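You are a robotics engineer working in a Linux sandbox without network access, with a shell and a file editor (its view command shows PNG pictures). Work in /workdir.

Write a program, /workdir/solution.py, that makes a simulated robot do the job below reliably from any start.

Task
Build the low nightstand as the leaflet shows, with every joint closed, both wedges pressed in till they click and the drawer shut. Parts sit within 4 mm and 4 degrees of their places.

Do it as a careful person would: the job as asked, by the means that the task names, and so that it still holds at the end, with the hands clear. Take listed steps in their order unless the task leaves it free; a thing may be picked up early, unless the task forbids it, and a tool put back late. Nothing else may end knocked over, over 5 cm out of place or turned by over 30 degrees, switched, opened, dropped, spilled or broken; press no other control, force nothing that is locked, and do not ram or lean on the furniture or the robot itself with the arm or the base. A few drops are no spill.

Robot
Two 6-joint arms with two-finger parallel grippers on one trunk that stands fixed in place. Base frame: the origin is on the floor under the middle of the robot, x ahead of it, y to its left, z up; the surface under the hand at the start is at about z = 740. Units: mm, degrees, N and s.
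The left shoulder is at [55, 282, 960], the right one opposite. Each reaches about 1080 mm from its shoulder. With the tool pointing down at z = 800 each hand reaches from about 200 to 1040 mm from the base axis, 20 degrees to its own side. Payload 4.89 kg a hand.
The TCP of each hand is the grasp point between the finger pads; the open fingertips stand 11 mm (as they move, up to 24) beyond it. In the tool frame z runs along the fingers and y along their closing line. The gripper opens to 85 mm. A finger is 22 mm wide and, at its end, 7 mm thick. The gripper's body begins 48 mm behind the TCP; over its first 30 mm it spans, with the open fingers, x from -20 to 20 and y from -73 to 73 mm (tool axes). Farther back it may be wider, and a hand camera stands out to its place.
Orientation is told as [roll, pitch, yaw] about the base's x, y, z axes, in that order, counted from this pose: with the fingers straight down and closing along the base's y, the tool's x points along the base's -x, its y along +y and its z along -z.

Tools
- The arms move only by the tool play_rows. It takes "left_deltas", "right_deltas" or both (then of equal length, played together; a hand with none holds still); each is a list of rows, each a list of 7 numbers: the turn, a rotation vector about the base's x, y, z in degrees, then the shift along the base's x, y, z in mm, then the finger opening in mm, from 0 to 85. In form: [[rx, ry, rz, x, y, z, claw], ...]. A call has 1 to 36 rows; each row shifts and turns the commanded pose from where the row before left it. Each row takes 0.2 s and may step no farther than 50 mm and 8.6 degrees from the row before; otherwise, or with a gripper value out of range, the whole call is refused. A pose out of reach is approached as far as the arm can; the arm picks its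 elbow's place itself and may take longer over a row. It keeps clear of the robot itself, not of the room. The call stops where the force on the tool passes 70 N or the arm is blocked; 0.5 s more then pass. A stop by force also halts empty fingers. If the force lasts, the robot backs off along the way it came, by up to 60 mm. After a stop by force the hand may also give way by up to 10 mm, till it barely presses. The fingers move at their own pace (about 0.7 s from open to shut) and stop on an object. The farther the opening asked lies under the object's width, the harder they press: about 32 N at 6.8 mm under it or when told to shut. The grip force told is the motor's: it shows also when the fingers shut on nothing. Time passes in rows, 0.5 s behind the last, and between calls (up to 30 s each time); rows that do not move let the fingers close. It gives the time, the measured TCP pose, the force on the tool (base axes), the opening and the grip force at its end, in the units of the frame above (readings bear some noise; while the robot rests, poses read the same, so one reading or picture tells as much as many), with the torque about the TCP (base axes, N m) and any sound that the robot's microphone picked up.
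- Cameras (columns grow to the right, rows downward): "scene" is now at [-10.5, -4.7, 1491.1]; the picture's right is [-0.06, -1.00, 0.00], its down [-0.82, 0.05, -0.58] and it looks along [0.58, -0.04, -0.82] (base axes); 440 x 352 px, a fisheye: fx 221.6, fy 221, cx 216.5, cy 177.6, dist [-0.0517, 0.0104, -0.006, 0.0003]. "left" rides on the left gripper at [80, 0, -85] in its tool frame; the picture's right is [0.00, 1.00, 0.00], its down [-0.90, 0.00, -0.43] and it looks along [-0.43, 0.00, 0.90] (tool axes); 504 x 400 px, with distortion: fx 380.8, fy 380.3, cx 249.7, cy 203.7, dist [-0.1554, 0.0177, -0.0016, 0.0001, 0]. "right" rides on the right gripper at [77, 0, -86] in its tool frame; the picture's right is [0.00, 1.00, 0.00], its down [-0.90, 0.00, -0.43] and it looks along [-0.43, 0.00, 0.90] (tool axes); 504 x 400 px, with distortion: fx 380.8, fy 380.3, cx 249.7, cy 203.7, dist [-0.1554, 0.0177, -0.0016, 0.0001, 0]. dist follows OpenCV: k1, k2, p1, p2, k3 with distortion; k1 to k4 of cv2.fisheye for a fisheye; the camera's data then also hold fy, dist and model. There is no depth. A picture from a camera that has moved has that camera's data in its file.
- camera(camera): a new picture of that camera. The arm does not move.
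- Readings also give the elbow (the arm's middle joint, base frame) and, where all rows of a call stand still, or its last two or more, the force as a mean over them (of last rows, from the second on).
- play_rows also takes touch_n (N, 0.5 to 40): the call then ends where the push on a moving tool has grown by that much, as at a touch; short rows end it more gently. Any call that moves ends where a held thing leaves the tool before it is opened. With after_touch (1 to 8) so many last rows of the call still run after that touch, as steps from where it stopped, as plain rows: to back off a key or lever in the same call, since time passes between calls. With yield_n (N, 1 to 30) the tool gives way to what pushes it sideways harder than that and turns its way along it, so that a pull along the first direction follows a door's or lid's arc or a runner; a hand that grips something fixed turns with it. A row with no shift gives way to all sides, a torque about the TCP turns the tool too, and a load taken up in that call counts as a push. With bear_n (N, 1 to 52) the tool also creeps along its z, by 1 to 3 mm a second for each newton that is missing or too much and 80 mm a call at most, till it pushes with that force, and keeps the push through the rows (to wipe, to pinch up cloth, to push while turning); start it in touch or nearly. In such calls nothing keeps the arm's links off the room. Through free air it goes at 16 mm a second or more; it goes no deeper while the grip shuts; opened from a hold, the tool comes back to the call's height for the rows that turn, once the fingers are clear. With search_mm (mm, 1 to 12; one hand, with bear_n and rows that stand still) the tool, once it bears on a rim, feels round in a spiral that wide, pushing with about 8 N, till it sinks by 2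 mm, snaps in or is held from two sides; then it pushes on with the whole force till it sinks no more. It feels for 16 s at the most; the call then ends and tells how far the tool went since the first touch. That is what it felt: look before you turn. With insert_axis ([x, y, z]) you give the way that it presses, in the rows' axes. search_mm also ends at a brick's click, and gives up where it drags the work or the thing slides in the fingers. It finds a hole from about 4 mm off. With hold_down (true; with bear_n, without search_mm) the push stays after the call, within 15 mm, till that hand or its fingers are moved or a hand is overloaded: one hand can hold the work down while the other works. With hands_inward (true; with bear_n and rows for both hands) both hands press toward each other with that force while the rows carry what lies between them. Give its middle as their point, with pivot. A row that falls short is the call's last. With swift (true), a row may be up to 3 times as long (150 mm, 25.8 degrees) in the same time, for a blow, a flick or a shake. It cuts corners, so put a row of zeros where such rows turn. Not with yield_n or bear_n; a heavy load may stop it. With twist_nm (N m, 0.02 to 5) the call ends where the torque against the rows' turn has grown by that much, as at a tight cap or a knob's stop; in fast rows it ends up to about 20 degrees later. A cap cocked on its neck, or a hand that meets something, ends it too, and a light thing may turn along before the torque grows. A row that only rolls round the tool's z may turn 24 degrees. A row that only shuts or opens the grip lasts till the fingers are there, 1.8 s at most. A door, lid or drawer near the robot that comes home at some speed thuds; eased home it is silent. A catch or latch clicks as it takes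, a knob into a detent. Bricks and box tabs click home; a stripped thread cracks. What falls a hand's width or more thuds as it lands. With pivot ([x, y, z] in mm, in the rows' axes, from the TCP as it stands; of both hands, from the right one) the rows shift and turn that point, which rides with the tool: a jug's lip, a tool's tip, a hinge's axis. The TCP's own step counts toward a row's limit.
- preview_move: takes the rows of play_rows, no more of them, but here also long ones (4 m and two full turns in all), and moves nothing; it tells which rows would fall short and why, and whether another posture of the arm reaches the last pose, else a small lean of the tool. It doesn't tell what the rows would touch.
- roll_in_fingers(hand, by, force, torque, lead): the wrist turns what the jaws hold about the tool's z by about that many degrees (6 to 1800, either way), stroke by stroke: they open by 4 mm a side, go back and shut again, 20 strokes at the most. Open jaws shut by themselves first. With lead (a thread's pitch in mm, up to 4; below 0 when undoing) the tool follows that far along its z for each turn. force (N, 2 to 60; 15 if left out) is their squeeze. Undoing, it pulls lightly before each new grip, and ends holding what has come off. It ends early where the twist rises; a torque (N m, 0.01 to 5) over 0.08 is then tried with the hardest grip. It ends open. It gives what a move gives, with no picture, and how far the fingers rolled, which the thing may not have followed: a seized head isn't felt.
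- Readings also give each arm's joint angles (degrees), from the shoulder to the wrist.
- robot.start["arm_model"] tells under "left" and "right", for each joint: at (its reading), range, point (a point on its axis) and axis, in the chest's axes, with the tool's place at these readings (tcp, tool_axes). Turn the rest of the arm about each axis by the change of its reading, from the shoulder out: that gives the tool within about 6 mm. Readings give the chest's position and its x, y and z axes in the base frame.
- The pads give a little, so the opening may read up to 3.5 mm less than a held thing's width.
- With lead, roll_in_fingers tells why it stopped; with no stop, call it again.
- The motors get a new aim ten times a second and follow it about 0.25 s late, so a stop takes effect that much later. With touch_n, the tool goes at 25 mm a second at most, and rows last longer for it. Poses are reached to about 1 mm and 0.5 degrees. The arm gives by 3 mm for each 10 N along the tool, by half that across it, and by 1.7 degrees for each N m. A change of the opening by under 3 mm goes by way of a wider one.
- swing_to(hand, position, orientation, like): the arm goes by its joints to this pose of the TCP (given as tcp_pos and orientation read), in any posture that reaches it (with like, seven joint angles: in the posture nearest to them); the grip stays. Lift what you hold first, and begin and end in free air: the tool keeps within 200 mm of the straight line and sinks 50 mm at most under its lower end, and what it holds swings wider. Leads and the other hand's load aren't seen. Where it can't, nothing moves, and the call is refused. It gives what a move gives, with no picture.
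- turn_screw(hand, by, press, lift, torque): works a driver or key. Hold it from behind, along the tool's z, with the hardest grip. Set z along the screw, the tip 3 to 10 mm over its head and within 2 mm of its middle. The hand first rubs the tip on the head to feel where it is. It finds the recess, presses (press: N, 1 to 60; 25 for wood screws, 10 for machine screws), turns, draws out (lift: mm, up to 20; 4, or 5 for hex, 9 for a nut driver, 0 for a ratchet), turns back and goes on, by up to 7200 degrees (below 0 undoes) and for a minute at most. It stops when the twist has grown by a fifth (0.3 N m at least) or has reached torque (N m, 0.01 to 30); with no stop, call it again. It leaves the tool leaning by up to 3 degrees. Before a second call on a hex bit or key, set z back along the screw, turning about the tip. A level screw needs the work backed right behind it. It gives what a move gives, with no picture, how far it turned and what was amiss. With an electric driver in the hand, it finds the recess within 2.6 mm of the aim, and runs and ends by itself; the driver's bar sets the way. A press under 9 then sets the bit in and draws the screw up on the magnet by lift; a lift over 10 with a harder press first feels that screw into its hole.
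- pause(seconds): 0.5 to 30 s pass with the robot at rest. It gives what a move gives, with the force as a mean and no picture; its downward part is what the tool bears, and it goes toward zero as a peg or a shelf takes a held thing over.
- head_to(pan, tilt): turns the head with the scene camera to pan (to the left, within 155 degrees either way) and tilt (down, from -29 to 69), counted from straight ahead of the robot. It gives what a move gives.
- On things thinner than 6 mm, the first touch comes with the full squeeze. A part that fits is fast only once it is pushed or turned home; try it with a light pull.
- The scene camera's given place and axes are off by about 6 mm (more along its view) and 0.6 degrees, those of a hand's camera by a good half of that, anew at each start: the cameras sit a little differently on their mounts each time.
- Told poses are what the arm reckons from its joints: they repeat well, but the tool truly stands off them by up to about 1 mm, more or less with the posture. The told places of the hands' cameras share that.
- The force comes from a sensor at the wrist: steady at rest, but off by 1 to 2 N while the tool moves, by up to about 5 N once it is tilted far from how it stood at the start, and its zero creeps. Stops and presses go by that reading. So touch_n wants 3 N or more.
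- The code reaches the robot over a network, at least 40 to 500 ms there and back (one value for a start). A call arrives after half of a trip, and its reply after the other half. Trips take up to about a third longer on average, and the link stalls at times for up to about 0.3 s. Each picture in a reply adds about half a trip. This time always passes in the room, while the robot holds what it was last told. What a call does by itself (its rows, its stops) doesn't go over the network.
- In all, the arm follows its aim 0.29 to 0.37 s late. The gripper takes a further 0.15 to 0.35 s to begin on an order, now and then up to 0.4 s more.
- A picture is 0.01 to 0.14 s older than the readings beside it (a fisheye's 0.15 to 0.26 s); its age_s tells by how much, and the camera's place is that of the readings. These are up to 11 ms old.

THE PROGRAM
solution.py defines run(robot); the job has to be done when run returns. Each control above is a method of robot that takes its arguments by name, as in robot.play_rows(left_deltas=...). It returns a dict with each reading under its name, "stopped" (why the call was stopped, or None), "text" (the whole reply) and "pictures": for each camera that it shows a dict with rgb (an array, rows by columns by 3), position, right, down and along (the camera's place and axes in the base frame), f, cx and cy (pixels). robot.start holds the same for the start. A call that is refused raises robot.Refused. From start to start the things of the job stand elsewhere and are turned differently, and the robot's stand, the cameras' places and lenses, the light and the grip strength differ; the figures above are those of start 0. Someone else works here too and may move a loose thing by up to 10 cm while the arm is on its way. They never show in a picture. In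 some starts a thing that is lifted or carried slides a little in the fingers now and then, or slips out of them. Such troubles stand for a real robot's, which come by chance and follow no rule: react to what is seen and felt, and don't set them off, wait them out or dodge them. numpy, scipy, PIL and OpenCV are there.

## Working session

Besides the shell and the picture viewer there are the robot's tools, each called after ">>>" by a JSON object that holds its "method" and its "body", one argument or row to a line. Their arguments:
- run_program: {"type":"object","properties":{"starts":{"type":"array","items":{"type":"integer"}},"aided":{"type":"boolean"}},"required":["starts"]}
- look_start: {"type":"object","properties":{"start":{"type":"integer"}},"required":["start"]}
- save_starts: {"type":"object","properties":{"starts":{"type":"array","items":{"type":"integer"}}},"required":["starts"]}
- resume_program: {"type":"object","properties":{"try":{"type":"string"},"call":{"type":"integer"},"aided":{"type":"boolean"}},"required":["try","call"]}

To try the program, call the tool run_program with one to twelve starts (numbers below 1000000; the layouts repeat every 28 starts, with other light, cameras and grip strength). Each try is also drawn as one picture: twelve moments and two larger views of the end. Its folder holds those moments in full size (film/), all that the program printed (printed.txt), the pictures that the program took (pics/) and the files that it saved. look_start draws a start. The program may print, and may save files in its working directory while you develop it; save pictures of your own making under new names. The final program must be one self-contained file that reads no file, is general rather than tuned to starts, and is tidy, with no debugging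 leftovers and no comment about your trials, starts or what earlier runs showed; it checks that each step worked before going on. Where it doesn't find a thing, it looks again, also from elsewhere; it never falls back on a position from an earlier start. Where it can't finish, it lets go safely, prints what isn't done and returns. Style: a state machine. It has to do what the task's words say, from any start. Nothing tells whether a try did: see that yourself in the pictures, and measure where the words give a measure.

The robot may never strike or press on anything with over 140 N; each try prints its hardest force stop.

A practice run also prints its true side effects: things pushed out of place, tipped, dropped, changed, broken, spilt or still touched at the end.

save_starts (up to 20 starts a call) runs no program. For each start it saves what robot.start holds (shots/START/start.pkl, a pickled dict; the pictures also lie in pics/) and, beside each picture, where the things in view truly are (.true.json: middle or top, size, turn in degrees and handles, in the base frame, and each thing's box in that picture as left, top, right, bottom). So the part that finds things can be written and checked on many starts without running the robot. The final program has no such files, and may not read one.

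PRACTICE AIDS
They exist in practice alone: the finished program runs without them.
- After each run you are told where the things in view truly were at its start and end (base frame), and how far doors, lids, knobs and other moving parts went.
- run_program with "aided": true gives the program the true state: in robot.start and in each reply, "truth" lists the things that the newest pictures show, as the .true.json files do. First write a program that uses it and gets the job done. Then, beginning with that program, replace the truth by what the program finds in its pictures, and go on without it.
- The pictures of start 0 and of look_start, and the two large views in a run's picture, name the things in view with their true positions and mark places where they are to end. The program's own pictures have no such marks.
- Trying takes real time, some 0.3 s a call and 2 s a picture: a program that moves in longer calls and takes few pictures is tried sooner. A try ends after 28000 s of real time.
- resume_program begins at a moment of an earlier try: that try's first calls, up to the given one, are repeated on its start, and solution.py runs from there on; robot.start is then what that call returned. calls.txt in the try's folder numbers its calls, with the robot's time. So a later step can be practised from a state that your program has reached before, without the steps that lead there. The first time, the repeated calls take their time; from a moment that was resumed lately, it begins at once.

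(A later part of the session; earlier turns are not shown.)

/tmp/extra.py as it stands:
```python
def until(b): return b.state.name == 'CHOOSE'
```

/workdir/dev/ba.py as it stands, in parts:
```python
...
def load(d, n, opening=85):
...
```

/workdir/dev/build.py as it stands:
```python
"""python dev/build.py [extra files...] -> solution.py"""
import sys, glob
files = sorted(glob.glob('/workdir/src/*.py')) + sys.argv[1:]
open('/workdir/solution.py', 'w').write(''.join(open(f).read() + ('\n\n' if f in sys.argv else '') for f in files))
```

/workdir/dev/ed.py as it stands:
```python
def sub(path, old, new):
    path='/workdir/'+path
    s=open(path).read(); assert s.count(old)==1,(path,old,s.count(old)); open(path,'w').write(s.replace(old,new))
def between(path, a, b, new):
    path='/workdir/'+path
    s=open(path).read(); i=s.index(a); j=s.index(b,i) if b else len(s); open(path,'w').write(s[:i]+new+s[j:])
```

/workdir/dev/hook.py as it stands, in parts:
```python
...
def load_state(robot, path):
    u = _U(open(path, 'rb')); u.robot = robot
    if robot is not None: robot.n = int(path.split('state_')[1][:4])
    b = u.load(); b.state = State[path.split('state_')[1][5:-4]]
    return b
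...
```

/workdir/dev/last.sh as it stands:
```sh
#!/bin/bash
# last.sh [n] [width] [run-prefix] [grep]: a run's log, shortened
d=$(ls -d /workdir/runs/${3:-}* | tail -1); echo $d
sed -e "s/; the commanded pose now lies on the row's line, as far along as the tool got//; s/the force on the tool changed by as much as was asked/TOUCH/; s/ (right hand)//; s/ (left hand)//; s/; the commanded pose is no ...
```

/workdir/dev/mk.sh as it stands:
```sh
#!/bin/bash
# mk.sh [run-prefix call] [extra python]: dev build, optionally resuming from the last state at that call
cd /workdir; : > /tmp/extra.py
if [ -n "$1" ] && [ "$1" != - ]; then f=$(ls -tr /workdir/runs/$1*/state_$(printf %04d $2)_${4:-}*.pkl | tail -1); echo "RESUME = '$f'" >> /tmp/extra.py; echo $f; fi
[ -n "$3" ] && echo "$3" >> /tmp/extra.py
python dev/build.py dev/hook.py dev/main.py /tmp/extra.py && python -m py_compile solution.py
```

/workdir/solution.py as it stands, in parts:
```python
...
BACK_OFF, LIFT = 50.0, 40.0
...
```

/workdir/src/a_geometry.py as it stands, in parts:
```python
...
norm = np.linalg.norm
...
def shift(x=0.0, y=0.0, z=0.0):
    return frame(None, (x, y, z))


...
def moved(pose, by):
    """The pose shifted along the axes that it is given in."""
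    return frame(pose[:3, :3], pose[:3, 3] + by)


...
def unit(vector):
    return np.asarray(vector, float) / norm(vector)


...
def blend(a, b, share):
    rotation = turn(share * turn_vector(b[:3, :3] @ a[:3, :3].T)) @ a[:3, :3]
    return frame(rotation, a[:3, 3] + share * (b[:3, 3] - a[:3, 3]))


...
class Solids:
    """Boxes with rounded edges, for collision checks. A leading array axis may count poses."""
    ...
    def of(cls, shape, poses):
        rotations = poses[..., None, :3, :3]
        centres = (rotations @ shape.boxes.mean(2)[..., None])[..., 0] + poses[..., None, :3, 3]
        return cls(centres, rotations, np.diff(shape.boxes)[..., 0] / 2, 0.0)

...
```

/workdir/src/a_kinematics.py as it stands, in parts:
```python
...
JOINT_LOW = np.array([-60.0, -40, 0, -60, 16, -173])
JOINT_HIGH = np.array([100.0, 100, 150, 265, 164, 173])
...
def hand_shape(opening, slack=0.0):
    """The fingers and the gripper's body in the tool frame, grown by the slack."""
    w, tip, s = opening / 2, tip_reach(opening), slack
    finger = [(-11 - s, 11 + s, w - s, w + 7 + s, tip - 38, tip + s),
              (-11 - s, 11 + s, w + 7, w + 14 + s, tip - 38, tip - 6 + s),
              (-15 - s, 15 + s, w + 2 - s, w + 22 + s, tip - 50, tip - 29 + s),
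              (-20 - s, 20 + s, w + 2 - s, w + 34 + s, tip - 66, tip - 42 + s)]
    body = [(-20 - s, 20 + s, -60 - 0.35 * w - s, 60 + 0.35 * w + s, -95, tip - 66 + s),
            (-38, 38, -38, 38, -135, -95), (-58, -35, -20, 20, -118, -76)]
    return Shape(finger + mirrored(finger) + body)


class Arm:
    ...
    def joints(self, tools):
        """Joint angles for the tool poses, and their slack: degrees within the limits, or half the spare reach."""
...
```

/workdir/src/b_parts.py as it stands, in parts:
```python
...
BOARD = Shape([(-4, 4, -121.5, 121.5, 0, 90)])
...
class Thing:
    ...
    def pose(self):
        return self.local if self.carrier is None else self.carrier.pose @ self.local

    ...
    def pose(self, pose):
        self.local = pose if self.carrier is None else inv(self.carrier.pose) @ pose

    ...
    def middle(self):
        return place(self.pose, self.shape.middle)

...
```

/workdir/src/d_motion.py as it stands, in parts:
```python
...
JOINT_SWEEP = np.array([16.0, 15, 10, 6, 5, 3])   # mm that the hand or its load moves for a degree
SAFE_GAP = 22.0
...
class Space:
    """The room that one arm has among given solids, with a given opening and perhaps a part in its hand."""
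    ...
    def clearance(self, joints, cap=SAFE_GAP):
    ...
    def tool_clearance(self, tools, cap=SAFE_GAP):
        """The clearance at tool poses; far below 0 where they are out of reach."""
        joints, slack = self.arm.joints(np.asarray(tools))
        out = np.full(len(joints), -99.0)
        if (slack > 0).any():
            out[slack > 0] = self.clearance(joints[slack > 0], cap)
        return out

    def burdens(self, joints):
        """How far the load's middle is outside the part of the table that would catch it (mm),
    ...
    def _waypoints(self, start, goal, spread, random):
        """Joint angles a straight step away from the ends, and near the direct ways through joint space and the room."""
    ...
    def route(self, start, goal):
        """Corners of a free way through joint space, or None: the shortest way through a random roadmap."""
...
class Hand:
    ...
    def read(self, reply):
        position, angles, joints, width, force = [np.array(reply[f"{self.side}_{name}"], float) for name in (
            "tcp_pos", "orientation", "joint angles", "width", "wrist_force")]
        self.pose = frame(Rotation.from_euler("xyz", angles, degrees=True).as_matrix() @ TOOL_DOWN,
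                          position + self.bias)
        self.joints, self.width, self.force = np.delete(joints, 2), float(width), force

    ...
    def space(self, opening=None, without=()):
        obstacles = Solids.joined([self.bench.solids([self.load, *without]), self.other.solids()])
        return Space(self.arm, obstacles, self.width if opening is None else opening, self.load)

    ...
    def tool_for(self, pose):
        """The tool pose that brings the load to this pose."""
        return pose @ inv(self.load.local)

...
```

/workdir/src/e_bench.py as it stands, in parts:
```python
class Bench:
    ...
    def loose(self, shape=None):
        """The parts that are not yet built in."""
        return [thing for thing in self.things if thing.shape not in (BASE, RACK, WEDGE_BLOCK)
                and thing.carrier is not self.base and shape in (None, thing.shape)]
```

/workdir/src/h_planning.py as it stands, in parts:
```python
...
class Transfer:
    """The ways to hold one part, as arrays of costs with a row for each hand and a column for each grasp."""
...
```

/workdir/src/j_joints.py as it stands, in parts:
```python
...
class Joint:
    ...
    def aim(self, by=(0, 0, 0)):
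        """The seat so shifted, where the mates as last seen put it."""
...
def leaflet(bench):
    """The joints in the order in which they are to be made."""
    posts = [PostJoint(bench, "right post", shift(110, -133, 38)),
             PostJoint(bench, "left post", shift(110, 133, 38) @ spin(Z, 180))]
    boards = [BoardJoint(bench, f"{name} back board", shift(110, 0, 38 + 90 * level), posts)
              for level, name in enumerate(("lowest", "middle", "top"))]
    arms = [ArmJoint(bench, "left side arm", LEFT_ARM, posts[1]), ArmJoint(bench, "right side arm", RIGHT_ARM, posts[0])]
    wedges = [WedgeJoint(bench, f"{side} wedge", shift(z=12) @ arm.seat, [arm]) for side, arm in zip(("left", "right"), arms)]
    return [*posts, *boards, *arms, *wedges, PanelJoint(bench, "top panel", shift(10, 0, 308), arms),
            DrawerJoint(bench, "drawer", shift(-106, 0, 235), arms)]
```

```bash
cd /workdir; cat > /tmp/t.py <<'E'
exec(open('/workdir/dev/env.py').read())
B = load_state(None, '/workdir/dev/lay/state_0000_CHOOSE.pkl'); b = B.bench
bs = sorted(b.loose(BOARD), key=lambda t: t.middle[1]); b.things = [t for t in b.things if t not in bs[:2]]
part = bs[2]; T = Transfer(b, part); g = T.grasps; print(len(g.poses))
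for h in b.hands:
    tools = part.pose @ g.poses
    q, s = h.arm.joints(tools); strain = np.abs(g.twists @ part.pose[2,:3]); sb = h.arm.joints(tools @ shift(z=-BACK_OFF))[1]
    c = Space(h.arm, T.obstacles, 16).tool_clearance(tools, 10); c2 = Space(h.arm, T.obstacles, 8).tool_clearance(shift(z=40) @ tools, 10)
    c3 = Space(h.arm, T.obstacles, 16).tool_clearance(tools @ shift(z=-BACK_OFF), 10)
    ok = np.flatnonzero((c > 0))
    print(h.side, len(ok))
    for i in ok[np.argsort(strain[ok])][:14]: print(g.poses[i][:3,3].round(), g.poses[i][:3,2].round(2), g.poses[i][:3,0].round(2), 'cover %.2f strain %.2f slack %.0f %.0f clear %.1f %.1f %.1f' % (g.covers[i], strain[i], s[i], sb[i], c[i], c2[i], c3[i]))
E
python /tmp/t.py
```

```text
3324
left 59
[ 0. 97. 35.] [-0.   -0.87 -0.5 ] [ 0.    0.5  -0.87] cover 1.00 strain 0.51 slack 41 40 clear 1.0 1.2 10.0
[ 0. 97. 44.] [-0.   -0.87 -0.5 ] [ 0.    0.5  -0.87] cover 1.00 strain 0.51 slack 42 40 clear 1.0 1.2 10.0
[ 0. 97. 53.] [-0.   -0.87 -0.5 ] [ 0.    0.5  -0.87] cover 1.00 strain 0.51 slack 43 40 clear 1.0 1.2 10.0
[ 0. 97. 62.] [-0.   -0.87 -0.5 ] [ 0.    0.5  -0.87] cover 1.00 strain 0.51 slack 44 39 clear 1.0 1.2 10.0
[ 0. 97. 71.] [-0.   -0.87 -0.5 ] [ 0.    0.5  -0.87] cover 1.00 strain 0.51 slack 45 39 clear 1.0 1.2 10.0
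[ 0. 99. 76.] [-0.   -0.97 -0.26] [ 0.    0.26 -0.97] cover 1.00 strain 0.52 slack 30 24 clear 1.0 5.0 10.0
[ 0. 97. 80.] [-0.   -0.87 -0.5 ] [ 0.    0.5  -0.87] cover 0.95 strain 0.52 slack 47 39 clear 1.0 4.1 10.0
[ 0. 99. 85.] [-0.   -0.97 -0.26] [ 0.    0.26 -0.97] cover 0.81 strain 0.57 slack 31 25 clear 1.0 5.0 10.0
[  0. 107.  56.] [-0.   -0.71 -0.71] [ 0.    0.71 -0.71] cover 0.99 strain 0.57 slack 49 41 clear 0.1 -0.0 10.0
[  0. 107.  65.] [-0.   -0.71 -0.71] [ 0.    0.71 -0.71] cover 0.99 strain 0.57 slack 49 41 clear 0.1 -0.0 10.0
[  0. 107.  74.] [-0.   -0.71 -0.71] [ 0.    0.71 -0.71] cover 0.99 strain 0.57 slack 49 41 clear 0.1 4.1 10.0
[  0. 109.  26.] [-0.   -0.87 -0.5 ] [ 0.    0.5  -0.87] cover 0.96 strain 0.59 slack 40 39 clear 1.0 5.0 10.0
[  0. 109.  35.] [-0.   -0.87 -0.5 ] [ 0.    0.5  -0.87] cover 0.96 strain 0.59 slack 42 38 clear 1.0 5.0 10.0
[  0. 109.  44.] [-0.   -0.87 -0.5 ] [ 0.    0.5  -0.87] cover 0.96 strain 0.59 slack 43 38 clear 1.0 5.0 10.0
right 105
[ 0. 97. 26.] [-0.   -0.87 -0.5 ] [ 0.   -0.5   0.87] cover 1.00 strain 0.51 slack 16 18 clear 0.7 1.2 10.0
[ 0. 97. 35.] [-0.   -0.87 -0.5 ] [ 0.    0.5  -0.87] cover 1.00 strain 0.51 slack 21 30 clear 1.0 1.2 10.0
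[ 0. 97. 35.] [-0.   -0.87 -0.5 ] [ 0.   -0.5   0.87] cover 1.00 strain 0.51 slack 16 18 clear 1.0 1.2 10.0
[ 0. 97. 44.] [-0.   -0.87 -0.5 ] [ 0.    0.5  -0.87] cover 1.00 strain 0.51 slack 22 31 clear 1.0 1.2 10.0
[ 0. 97. 44.] [-0.   -0.87 -0.5 ] [ 0.   -0.5   0.87] cover 1.00 strain 0.51 slack 16 18 clear 1.0 1.2 10.0
[ 0. 97. 53.] [-0.   -0.87 -0.5 ] [ 0.   -0.5   0.87] cover 1.00 strain 0.51 slack 16 18 clear 1.0 1.2 10.0
[ 0. 97. 53.] [-0.   -0.87 -0.5 ] [ 0.    0.5  -0.87] cover 1.00 strain 0.51 slack 23 31 clear 1.0 1.2 10.0
[ 0. 97. 62.] [-0.   -0.87 -0.5 ] [ 0.    0.5  -0.87] cover 1.00 strain 0.51 slack 24 32 clear 1.0 1.2 10.0
[ 0. 97. 62.] [-0.   -0.87 -0.5 ] [ 0.   -0.5   0.87] cover 1.00 strain 0.51 slack 16 18 clear 1.0 1.2 10.0
[ 0. 97. 71.] [-0.   -0.87 -0.5 ] [ 0.    0.5  -0.87] cover 1.00 strain 0.51 slack 25 33 clear 1.0 1.2 10.0
[ 0. 97. 71.] [-0.   -0.87 -0.5 ] [ 0.   -0.5   0.87] cover 1.00 strain 0.51 slack 16 18 clear 1.0 1.2 10.0
[ 0. 97. 80.] [-0.   -0.87 -0.5 ] [ 0.    0.5  -0.87] cover 0.95 strain 0.52 slack 25 34 clear 1.0 4.1 10.0
[ 0. 97. 80.] [-0.   -0.87 -0.5 ] [ 0.   -0.5   0.87] cover 0.95 strain 0.52 slack 16 18 clear 1.0 4.1 10.0
[  0. 107.  56.] [-0.   -0.71 -0.71] [ 0.    0.71 -0.71] cover 0.99 strain 0.57 slack 29 38 clear 0.1 -0.0 10.0
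```

```bash
cd /workdir; sed -i 's/ok = np.flatnonzero((c > 0))/ok = np.flatnonzero((c > 2.5))/; s/\[:14\]/[:7]/' /tmp/t.py; python /tmp/t.py; grep -n "PAD_TWIST" -r dev/x*.py | head -3
```

```text
3324
left 18
[  0. 119.  29.] [-0.   -0.71 -0.71] [ 0.    0.71 -0.71] cover 0.76 strain 0.71 slack 48 39 clear 3.1 5.0 10.0
[  0. 119.  38.] [-0.   -0.71 -0.71] [ 0.    0.71 -0.71] cover 0.76 strain 0.71 slack 48 39 clear 3.1 5.0 10.0
[  0. 121.  26.] [-0.   -0.87 -0.5 ] [ 0.    0.5  -0.87] cover 0.65 strain 0.76 slack 41 37 clear 10.0 6.5 10.0
[  0. 121.  35.] [-0.   -0.87 -0.5 ] [ 0.    0.5  -0.87] cover 0.65 strain 0.76 slack 42 37 clear 10.0 6.5 10.0
[  0. 121.  44.] [-0.   -0.87 -0.5 ] [ 0.    0.5  -0.87] cover 0.65 strain 0.76 slack 43 36 clear 8.9 6.5 10.0
[  0. 121.  53.] [-0.   -0.87 -0.5 ] [ 0.    0.5  -0.87] cover 0.65 strain 0.76 slack 44 36 clear 4.5 6.5 10.0
[  0. 121.  62.] [-0.   -0.87 -0.5 ] [ 0.    0.5  -0.87] cover 0.65 strain 0.76 slack 46 36 clear 4.5 6.5 10.0
right 26
[  0. 119.  29.] [-0.   -0.71 -0.71] [ 0.   -0.71  0.71] cover 0.76 strain 0.71 slack 23 25 clear 3.1 5.0 10.0
[  0. 119.  29.] [-0.   -0.71 -0.71] [ 0.    0.71 -0.71] cover 0.76 strain 0.71 slack 28 37 clear 3.1 5.0 10.0
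[  0. 119.  38.] [-0.   -0.71 -0.71] [ 0.    0.71 -0.71] cover 0.76 strain 0.71 slack 29 38 clear 3.1 5.0 10.0
[  0. 119.  38.] [-0.   -0.71 -0.71] [ 0.   -0.71  0.71] cover 0.76 strain 0.71 slack 23 25 clear 3.1 5.0 10.0
[  0. 121.  26.] [-0.   -0.87 -0.5 ] [ 0.   -0.5   0.87] cover 0.65 strain 0.76 slack 16 19 clear 10.0 6.5 10.0
[  0. 121.  26.] [-0.   -0.87 -0.5 ] [ 0.    0.5  -0.87] cover 0.65 strain 0.76 slack 22 31 clear 10.0 6.5 10.0
[  0. 121.  35.] [-0.   -0.87 -0.5 ] [ 0.   -0.5   0.87] cover 0.65 strain 0.76 slack 16 19 clear 10.0 6.5 10.0
```

```bash
cd /workdir; python - <<'E'
exec(open('dev/ed.py').read())
sub('src/a_kinematics.py', "w + 2 - s, w + 34 + s, tip - 66, tip - 42 + s)]", "w + 2 - s, w + 31.5 + s, tip - 66, tip - 43 + s)]")
E
(python dev/mock.py 0 1 2 3 4 5 6 > /tmp/m1.txt &  python dev/mock.py 7 8 9 10 11 12 > /tmp/m2.txt; wait); cat /tmp/m1.txt /tmp/m2.txt | sed 's/ back board//g; s/ side arm/ arm/g'
```

```text
Still running in the background as job /tmp/bash_jobs.1000/bfb161a120bb (pid 5436).
```

```bash
cd /workdir; dev/mk.sh 016 63 "def until(b): return b.state.name=='JOIN' and 'board' in b.joint.name" CHOOSE
```

```text
/workdir/runs/016_start0/state_0063_CHOOSE.pkl
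```

>>> {"method": "resume_program", "body": {
  "try": "016_start0",
  "call": 63,
  "aided": true
}}

```text
start 0: the program ran to its end; ended at 229 s after 26 calls; force stops 0; side effects: none; picture: runs/024_start0/film.png
truly, at the start (base frame, mm): nightstand base middle [954.0, -114.0, 759.0], turned -86.0 degrees; grooved post middle [923.0, -309.0, 755.0], turned -90.0 degrees; left side arm middle [781.0, -579.0, 765.0], turned 148.0 degrees; grooved post middle [899.0, -381.0, 755.0], turned -89.0 degrees; right side arm middle [951.0, -552.0, 765.0], turned 29.0 degrees; back board middle [900.0, 97.0, 791.0], turned 0.0 degrees; back board middle [900.0, 147.0, 791.0], turned 0.0 degrees; back board middle [900.0, 197.0, 791.0], turned 0.0 degrees; lugged top panel middle [900.0, 247.0, 861.0], turned 0.0 degrees; oak-fronted drawer box middle [919.0, 404.0, 790.0], turned 173.0 degrees; walnut wedge middle [753.0, -80.0, 765.0], turned -90.0 degrees; walnut wedge middle [753.0, -140.0, 765.0], turned -90.0 degrees
truly, at the end (base frame, mm): nightstand base middle [954.0, -114.0, 759.0], turned -86.0 degrees; grooved post middle [1073.0, -239.0, 909.0], turned 94.0 degrees; left side arm middle [758.0, -631.0, 765.0], turned 149.0 degrees; grooved post middle [953.0, -398.0, 755.0], turned -89.0 degrees; right side arm middle [931.0, -583.0, 765.0], turned 33.0 degrees; back board middle [900.0, 97.0, 791.0], turned 0.0 degrees; back board middle [900.0, 147.0, 791.0], turned 0.0 degrees; back board middle [900.0, 197.0, 791.0], turned 0.0 degrees; lugged top panel middle [900.0, 247.0, 861.0], turned 0.0 degrees; oak-fronted drawer box middle [919.0, 404.0, 790.0], turned 173.0 degrees; leaflet middle [1291.0, -405.0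, 873.0], turned -106.0 degrees
PICK_UP: the post slipped out of the right hand
calls 89 t 229.1 made 1
```

```bash
cd /workdir; dev/last.sh 70 330; cat /tmp/m1.txt /tmp/m2.txt | sed 's/ back board//g; s/ side arm/ arm/g'
```

```text
/workdir/runs/024_start0
## 63 CHOOSE left post
## 63 PLAN left side arm
## 63 SLIDE left side arm
64 t=166.4  Rx11 d=[-122.9 -234.3 -239.5] c=0 -> [774.4 -568.2 826.8] [0.2 -0.1 -11.8] F[0.7 0.5 1.3] M[-0.05 0.09 0.01] w=0.0 g=25.6 
65 t=166.4 cam 'right'} 
   FIT left side arm 1 n=760 share=0.78 moved [ 0.5  0.1  0.  -0.   0.  -0. ] mine-true [-0.5 -1.2 -0.0] tilt 90
66 t=169.3  Rx5 d=[0.8 -0.1 -39.6] c=0 -> [775.6 -567.9 787.1] [0.1 0.4 -11.8] F[0.0 0.0 0.6] M[0.01 -0.01 0.01] w=0.0 g=25.5 
67 t=170.9 {'touch_n': 4} Rx6 d=[0.0 0.0 -18.0] c=0 -> [775.6 -567.8 780.1] [0.1 0.5 -11.8] F[0.2 0.9 2.3] M[-0.09 0.03 0.03] w=0.0 g=26.0 ["stopped in row 5: TOUCH"]
68 t=173.1 {'bear_n': 9 'insert_axis': [0 0 -1]} Rx7 d=[-25.0 -43.3 0.0] c=0 -> [752.0 -609.3 779.8] [0.3 0.1 -11.6] F[2.8 4.8 8.6] M[0.0 -0.07 0.08] w=0.0 g=24.6 
69 t=174.8  Rx4 d=[0.0 0.0 40.0] c=0 -> [750.6 -611.1 815.7] [-0.2 0.0 -11.7] F[0.7 0.0 0.6] M[0.02 0.09 0.0] w=0.0 g=25.7 
70 t=174.8 cam 'right'} 
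   FIT left side arm 1 n=663 share=0.75 moved [ 5.7 11.1  0.  -0.  -0.  -0.1] mine-true [-0.3 -0.6 -0.0] tilt 90
## 70 CHOOSE left side arm
## 70 PLAN left side arm
## 70 SLIDE left side arm
71 t=182.6  Rx2 d=[7.1 12.5 11.4] c=0 -> [757.9 -598.3 827.9] [0.3 0.1 -14.4] F[-1.1 0.1 1.1] M[-0.03 -0.16 0.01] w=0.0 g=25.8 
72 t=182.6 cam 'right'} 
   FIT left side arm 1 n=754 share=0.79 moved [-0.2  0.2  0.  -0.   0.   0. ] mine-true [-0.5 -0.4 -0.0] tilt 90
73 t=185.3  Rx6 d=[-0.4 -0.1 -40.5] c=0 -> [757.5 -598.6 787.7] [-0.2 0.1 -14.4] F[0.3 0.7 0.2] M[-0.09 0.02 0.0] w=0.0 g=25.9 
74 t=186.9 {'touch_n': 4} Rx6 d=[0.0 0.0 -18.0] c=0 -> [757.3 -598.7 779.9] [-0.2 0.0 -14.4] F[0.8 -0.1 2.9] M[0.02 0.1 0.03] w=0.0 g=26.0 ["stopped in row 5: TOUCH"]
75 t=188.5 {'bear_n': 9 'insert_axis': [0 0 -1]} Rx4 d=[-7.8 -29.0 0.0] c=0 -> [750.0 -626.4 779.9] [0.0 -0.1 -14.3] F[1.6 4.0 7.4] M[0.05 0.04 0.0] w=0.0 g=23.9 
76 t=190.1  Rx4 d=[0.0 0.0 40.0] c=0 -> [749.5 -627.5 816.3] [-0.2 0.1 -14.4] F[0.0 0.6 0.3] M[-0.06 -0.01 0.0] w=0.0 g=25.6 
77 t=190.1 cam 'right'} 
   FIT left side arm 1 n=709 share=0.77 moved [ 2.3  6.2  0.  -0.   0.   0.2] mine-true [-0.6 -1.0 -0.0] tilt 90
## 77 CHOOSE left side arm
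## 77 PLAN right side arm
## 77 SLIDE right side arm
78 t=201.5  Rx9 d=[195.8 63.1 11.1] c=0 -> [945.2 -563.8 827.0] [-0.1 0.0 -9.5] F[-0.3 0.3 0.1] M[-0.05 -0.06 0.0] w=0.0 g=25.7 
79 t=201.5 cam 'right'} 
   FIT right side arm 1 n=701 share=0.80 moved [ 0.   0.9  0.  -0.  -0.   0.1] mine-true [-0.2 0.1 0.0] tilt 90
80 t=204.0  Rx5 d=[0.2 -0.3 -39.5] c=0 -> [945.6 -564.6 788.0] [0.0 0.0 -9.0] F[0.8 1.5 1.5] M[-0.2 0.12 0.01] w=0.0 g=25.9 
81 t=205.7 {'touch_n': 4} Rx6 d=[0.0 0.0 -18.0] c=0 -> [945.5 -564.4 779.8] [-0.1 0.0 -9.0] F[0.4 1.0 2.1] M[-0.13 0.01 0.02] w=0.0 g=21.7 ["stopped in row 5: TOUCH"]
82 t=207.9 {'bear_n': 9 'insert_axis': [0 0 -1]} Rx7 d=[-25.0 -43.3 0.0] c=0 -> [921.7 -606.6 779.8] [0.1 -0.1 -9.0] F[2.5 4.1 7.0] M[0.07 0.15 -0.04] w=0.0 g=22.4 
83 t=209.5  Rx4 d=[0.0 0.0 40.0] c=0 -> [920.3 -607.6 815.5] [0.1 0.4 -9.1] F[0.8 0.7 1.1] M[-0.09 0.12 -0.01] w=0.0 g=25.9 
84 t=209.5 cam 'right'} 
   FIT right side arm 1 n=660 share=0.59 moved [ 6.2 -8.4 -0.  -0.  -0.   3. ] mine-true [2.2 -19.6 0.0] tilt 90
## 84 CHOOSE right side arm
## 84 PLAN left post
   STEP PICK_UP hand 1 w 34.0 cover 0.53 [-18.   0. 140.] [ 0.87  0.   -0.5 ] station [1013. -263.  793.] None 4.4s
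## 84 PICK_UP left post
85 t=221.3  Rx10 d=[-7.9 208.8 13.8] c=60 -> [912.4 -398.7 829.0] [0.2 -30.1 1.0] F[-0.3 1.6 1.6] M[-0.16 0.06 -0.11] w=60.0 g=0.1 
86 t=221.3 cam 'right'} 
   FIT post 1 n=312 share=0.97 moved [0.1 0.4 0.  0.  0.  0. ] mine-true [-0.8 -0.7 0.0] tilt 90
87 t=225.2 {'touch_n': 12} Rx9 d=[33.0 0.7 -56.8] c=60 -> [945.8 -398.1 772.7] [0.2 -30.0 1.0] F[-0.9 1.1 1.4] M[-0.09 -0.01 -0.07] w=60.0 g=0.0 
88 t=227.3  Rx1 d=[0.0 0.0 0.0] c=0 -> [945.9 -398.1 772.8] [-0.1 -30.1 1.1] F[-1.2 1.0 1.0] M[-0.15 -0.11 -0.13] w=33.9 g=32.3 
89 t=229.1  Rx5 d=[0.0 0.0 40.0] c=0 -> [946.1 -397.9 813.0] [-0.1 -30.1 1.1] F[-1.3 1.6 1.6] M[-0.17 -0.06 -0.12] w=0.0 g=16.4 
!! TROUBLE the post slipped out of the right hand
## 89 RECOVER left post
0: PR down PR [right post] slide[-25.0, -43.0] PR down slide[-25.0, -43.0] TOW TOW PR [left post] PL over [lowest] PL over [middle] PL over [top] PR down PR [left arm] PR down PR [right arm] PR [left wedge] PR [right wedge] PL [top panel] PL [drawer] END drawer {'rows': 3293, 'looks': 87, 'carry': 212.39999999999992} 133s
1: PR down PR [right post] slide[-19.0, -72.0] PR down TOW TOW PR [left post] PL over [lowest] PL over [middle] PL over [top] PR down PR [left arm] slide[-72.0, -19.0] PR down PR [right arm] PR [left wedge] PR [right wedge] PL [top panel] PL [drawer] END drawer {'rows': 3300, 'looks': 88, 'carry': 210.99999999999991} 130s
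2: PR down PR [right post] slide[-19.0, -72.0] PR down TOW TOW PR [left post] PL over [lowest] PL over [middle] PL over [top] PR down PR [left arm] slide[-203.0, -54.0] PR down PR [right arm] PR [left wedge] PR [right wedge] PL [top panel] PL [drawer] END drawer {'rows': 3219, 'looks': 88, 'carry': 200.79999999999993} 126s
3: PR down PR [right post] slide[-19.0, -72.0] PR down TOW TOW PR [left post] PL over [lowest] PL over [middle] PL over [top] PR down PR [left arm] slide[-72.0, -19.0] PR down PR [right arm] PR [left wedge] PR [right wedge] PL [top panel] PL [drawer] END drawer {'rows': 3324, 'looks': 88, 'carry': 208.19999999999993} 135s
4: PR down PR [right post] slide[-27.0, -101.0] PR down slide[-74.0, -74.0] TOW TOW PR [left post] PL over [lowest] PL over [middle] PL over [top] PR down PR [left arm] PR down PR [right arm] PR [left wedge] PR [right wedge] PL [top panel] PL [drawer] END drawer {'rows': 3264, 'looks': 88, 'carry': 208.79999999999993} 129s
7: slide[-26.0, 15.0] PR down PR [right post] slide[-13.0, -48.0] PR down TOW TOW PR [left post] PL over [lowest] PL over [middle] PL over [top] PR down PR [left arm] slide[-130.0, -75.0] PR down PR [right arm] PR [left wedge] PR [right wedge] PL [top panel] PL [drawer] END drawer {'rows': 3317, 'looks': 90, 'carry': 205.99999999999994} 121s
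8: JOIN: the right hand has no free way
PR down PR [right post] slide[-53.0, -53.0] PR down slide[-38.0, -65.0] TOW TOW PR [left post] PL over [lowest] PL over [middle] PL over [top] PR down PR [left arm] PR down PR [right arm] PR [left wedge] PR [right wedge] RECOVER right wedge {'rows': 2854, 'looks': 76, 'carry': 182.39999999999995} 129s
9: PR down PR [right post] slide[-38.0, -65.0] PR down TOW TOW PR [left post] PL over [lowest] PL over [middle] PL over [top] PR down PR [left arm] slide[-145.0, -39.0] PR down PR [right arm] PR [left wedge] PR [right wedge] PL [top panel] PL [drawer] END drawer {'rows': 3284, 'looks': 88, 'carry': 207.39999999999995} 129s
10: JOIN: the right hand has no free way
PR down PR [right post] slide[-38.0, -65.0] PR down TOW TOW PR [left post] RECOVER left post {'rows': 833, 'looks': 23, 'carry': 40.99999999999999} 43s
11: PR down PR [right post] slide[-13.0, -48.0] PR down slide[30.0, 0.0] TOW TOW PR [left post] PL over [lowest] PL over [middle] PL over [top] PR down PR [left arm] slide[-145.0, -39.0] PR down PR [right arm] PR [left wedge] PR [right wedge] PL [top panel] PL [drawer] END drawer {'rows': 3380, 'looks': 89, 'carry': 211.39999999999992} 151s
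12: PR down PR [right post] slide[-19.0, -72.0] PR down TOW TOW PR [left post] PL over [lowest] PL over [middle] PL over [top] PR down PR [left arm] slide[-101.0, -27.0] PR down PR [right arm] PR [left wedge] PR [right wedge] PL [top panel] PL [drawer] END drawer {'rows': 3289, 'looks': 88, 'carry': 206.59999999999997} 135s
```

```bash
cd /workdir; cat > /tmp/t.py <<'E'
exec(open('/workdir/dev/env.py').read())
for n in (8, 10):
    B = load_state(None, f'/tmp/mock{n}_state_0000_CHOOSE.pkl'); b = B.bench
    h = b.right; j = B.joint; print(j.name, h.load and h.load.name, j.part)
    tgt = h.tool_for(j.aim(j.way[-1])) if h.load else h.home
    sp = h.space(); q0 = h.arm.joints(h.pose[None]); q1 = h.arm.joints(tgt[None]); print(q0, q1)
    q = np.linspace(q0[0][0], q1[0][0], 14); print(sp.clearance(q), sp.burdens(q).T)
    for t in b.things + b.furniture:
        c = Space(h.arm, Solids.of(t.shape, t.pose), h.width, h.load).clearance(q, 40).round()
        if c.min() < 22 and t is not h.load: print(t.name, c)
    t0=time.time(); print(sp.route(q[0], q[-1]), time.time()-t0)
E
python /tmp/t.py; cat /tmp/m1.txt | tail -2 | cut -c1-400
```

```text
right wedge wedge None
(array([[ 14.89,  43.47, 106.54, 194.32,  98.83,   8.93]]), array([43.46])) (array([[ -31.75,   11.41,   83.59,   71.52,   50.44, -124.29]]), array([28.25]))
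[ 22.    -8.56 -42.1  -63.64 -54.82 -51.39 -19.29 -30.49 -17.15 -22.44 -20.97 -15.14  -7.19  16.  ] [[ 21.78   8.8    0.88   0.     0.     5.41  15.09  28.    43.54  61.06  79.94  99.55 119.32 138.77]
 [  0.45   0.45   0.45   0.45   0.45   0.45   0.45   0.45   0.45   0.45   0.45   0.45   0.45   0.45]]
base [40. 26. 21. 30. 40. 40. 40. 40. 40. 40. 40. 40. 40. 40.]
right side arm [ 25.  -9. -42. -64. -53. -51. -19.  -4. -10. -22. -21. -15.  -7.  16.]
post [ 40.  40.   6. -29. -55. -50.  -9.   0.  12.   6. -14. -12.  -5.  16.]
back board [40. 40. 32.  1.  8. 35. 11. 12. 29. 34. 32. 40. 40. 40.]
back board [ 40.  40.  32.   1. -26. -29.   5. -30. -17. -19. -16.  -1.   4.  40.]
None 10.169150829315186
left post post None
(array([[   4.2 ,   36.98,  113.36,  188.08,  116.61, -149.93]]), array([23.07])) (array([[ -24.03,   55.47,   42.65,   80.93,   47.75, -114.71]]), array([25.43]))
[ 22.    -6.25 -41.29 -59.23 -58.99 -58.26 -57.01 -51.66 -46.11 -38.14 -24.11 -10.95  -5.26  14.  ] [[63.62 34.65  9.22  0.    0.    0.    0.    0.    0.    0.    0.    0.    0.    0.  ]
 [ 0.45  0.45  0.45  0.45  0.45  0.45  0.45  0.45  0.45  0.45  0.45  0.45  0.45  0.45]]
base [ 32.  12. -13. -33. -49. -58. -57. -52. -44. -34. -24. -11.  -5.  14.]
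post [ 26.  -6. -41. -59. -59. -33.  -6.  14.  37.  40.  40.  40.  40.  40.]
table [ 32.  40.  25.   1. -19. -34. -44. -48. -46. -38. -24.  -4.  21.  40.]
None 11.826811075210571
PR down PR [right post] slide[-19.0, -72.0] PR down TOW TOW PR [left post] PL over [lowest back board] PL over [middle back board] PL over [top back board] PR down PR [left side arm] slide[-145.0, -39.0] PR down PR [right side arm] PR [left wedge] PR [right wedge] RECOVER right wedge {'rows': 2817, 'looks': 76, 'carry': 173.59999999999997} 129s
6: PR down PR [right post] slide[-0.0, -75.0] PR down TOW TOW PR [left post] PL over [lowest back board] PL over [middle back board] PL over [top back board] PR down PR [left side arm] slide[-203.0, -54.0] PR down PR [right side arm] PR [left wedge] PR [right wedge] PL [top panel] PL [drawer] END drawer {'rows': 3304, 'looks': 88, 'carry': 211.59999999999997} 125s
```

```bash
cd /workdir; cat > /tmp/t.py <<'E'
exec(open('/workdir/dev/env.py').read())
for n in (5, 8, 10):
    B = load_state(None, f'/tmp/mock{n}_state_0000_CHOOSE.pkl'); b = B.bench
    h = b.right; j = B.joint
    tgt = h.tool_for(j.aim(j.way[-1])) if h.load else h.home
    sp = h.space(); q0 = h.arm.joints(h.pose[None])[0][0]; q1 = h.arm.joints(tgt[None])[0][0]
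    t0=time.time(); r = sp.route(q0, q1); print(n, time.time()-t0)
    if r is not None: print(np.c_[r.round(), h.arm.tools(r)[:, :3, 3].round()], norm(np.diff(r, axis=0) * JOINT_SWEEP, axis=1).sum())
E
python - <<'E'
exec(open('dev/ed.py').read())
between('src/d_motion.py', "    def _waypoints(", "class Hand:", '''    def _waypoints(self, start, goal, spread, random):
        """Joint angles a straight step away from the ends, and near and above the direct ways between them."""
        shares = random.uniform(-0.15, 1.15, (350, 1)).clip(0, 1)
        scatter = random.normal(0, 0.6, (350, 6)) * spread * random.uniform(0.1, 1, (350, 1))
        rises = random.uniform(0, 2 * spread, 350)
        nodes = start + shares * (goal - start) + scatter / JOINT_SWEEP
        nodes[:, 1] -= rises / 14
        ends = self.arm.tools(np.array([start, goal]))
        tools = [moved(blend(*ends, share[0]), by[:3] + rise * Z) for share, by, rise in zip(shares[:200], scatter, rises)]
        nodes = random.permutation(np.vstack([nodes, self.arm.joints(np.array(tools))[0]]))
        retreats = [moved(end, length * unit(way + random.normal(0, spread / 600, 3))) for end in ends
                    for way in (Z, -X, -end[:3, 2], Z - end[:3, 2] - X, Y, -Y) for length in (45, 60 + spread)]
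        nodes = np.vstack([self.arm.joints(np.array(retreats))[0], nodes])
        return nodes[((nodes > JOINT_LOW) & (nodes < JOINT_HIGH)).all(1) & (nodes[:, 2] > 15)]

    def route(self, start, goal):
        """Corners of a free way through joint space, or None: the shortest way through a random roadmap."""
        ends = np.array([start, goal])
        end_gaps, burdens = self.clearance(ends), self.burdens(ends).max(0) + (25, 0.15)

        def free(joints):
            away = norm((joints[:, None] - ends) * JOINT_SWEEP, axis=2)
            needed = (end_gaps - 1.5 + 0.06 * np.maximum(away - 30, 0)).min(1).clip(None, SAFE_GAP - 2)
            return (self.clearance(joints) >= needed) & (self.burdens(joints) <= burdens).all(1)

        def passable(a, b):
            count = int(norm((b - a) * JOINT_SWEEP) / 16) + 2
            steps = np.linspace(a, b, count)
            return free(steps[2::5]).all() and free(steps).all() if count > 8 else free(steps).all()

        if passable(start, goal):
            return ends
        random, nodes, verdicts = np.random.default_rng(0), ends, {(0, 1): False}
        for spread in (70, 140, 220, 300, 140, 220):
            fresh = self._waypoints(start, goal, spread, random)
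            nodes = np.vstack([nodes, fresh[free(fresh)][:70]])
            lengths = np.triu(norm((nodes[:, None] - nodes) * JOINT_SWEEP, axis=2) + 30, 1) ** (1 + len(nodes) / 250)
            for edge, verdict in verdicts.items():
                lengths[edge] *= verdict
            for _ in range(120):
                before = dijkstra(lengths, False, 0, return_predecessors=True)[1]
                if before[1] < 0:
                    break
                way = [1]
                while way[-1]:
                    way.append(before[way[-1]])
                for edge in [tuple(sorted(pair)) for pair in zip(way, way[1:])]:
                    if edge not in verdicts:
                        verdicts[edge] = passable(*nodes[list(edge)])
                        lengths[edge] *= verdicts[edge]
                if all(verdicts[tuple(sorted(pair))] for pair in zip(way, way[1:])):
                    corners = [start]
                    while len(way) > 1:
                        way = way[:next(i for i, at in enumerate(way) if i == len(way) - 2 or passable(corners[-1], nodes[at])) + 1]
                        corners.append(nodes[way[-1]])
                    return np.array(corners)
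        return None


''')
E
python /tmp/t.py
```

```text
5 2.519692897796631
[[  15.   44.  106.  194.   99.    9.  742. -140.  827.]
 [  29.   23.  116.  181.  108.   19.  605.  -58.  948.]
 [  15.   12.  102.  159.   97.    7.  696. -139. 1109.]
 [ -20.   13.   82.  103.   55.  -85.  729. -376. 1157.]
 [ -28.   10.   85.   75.   49. -119.  634. -389. 1137.]
 [ -32.   11.   84.   72.   50. -124.  630. -434. 1131.]] 1825.318471902299
8 1.850867748260498
[[  15.   43.  107.  194.   99.    9.  738. -140.  827.]
 [  15.   38.  109.  193.   86.    3.  716.  -87.  878.]
 [  17.   33.  107.  206.   93.    8.  742.  -91. 1012.]
 [  13.   14.  105.  183.   94.    2.  721. -140. 1160.]
 [ -26.    6.   85.   87.   55. -108.  652. -405. 1169.]
 [ -32.   11.   84.   72.   50. -124.  630. -434. 1131.]] 1669.3224129613454
10 2.2474095821380615
[[   4.   37.  113.  188.  117. -150.  718. -346.  849.]
 [   6.   22.  110.  169.  118. -148.  714. -328.  977.]
 [   5.   15.  103.  155.  117. -149.  721. -339. 1077.]
 [ -22.   50.   47.   87.   53. -120.  886. -453.  971.]
 [ -24.   55.   43.   81.   48. -115.  894. -467.  945.]] 1544.8277738062159
```

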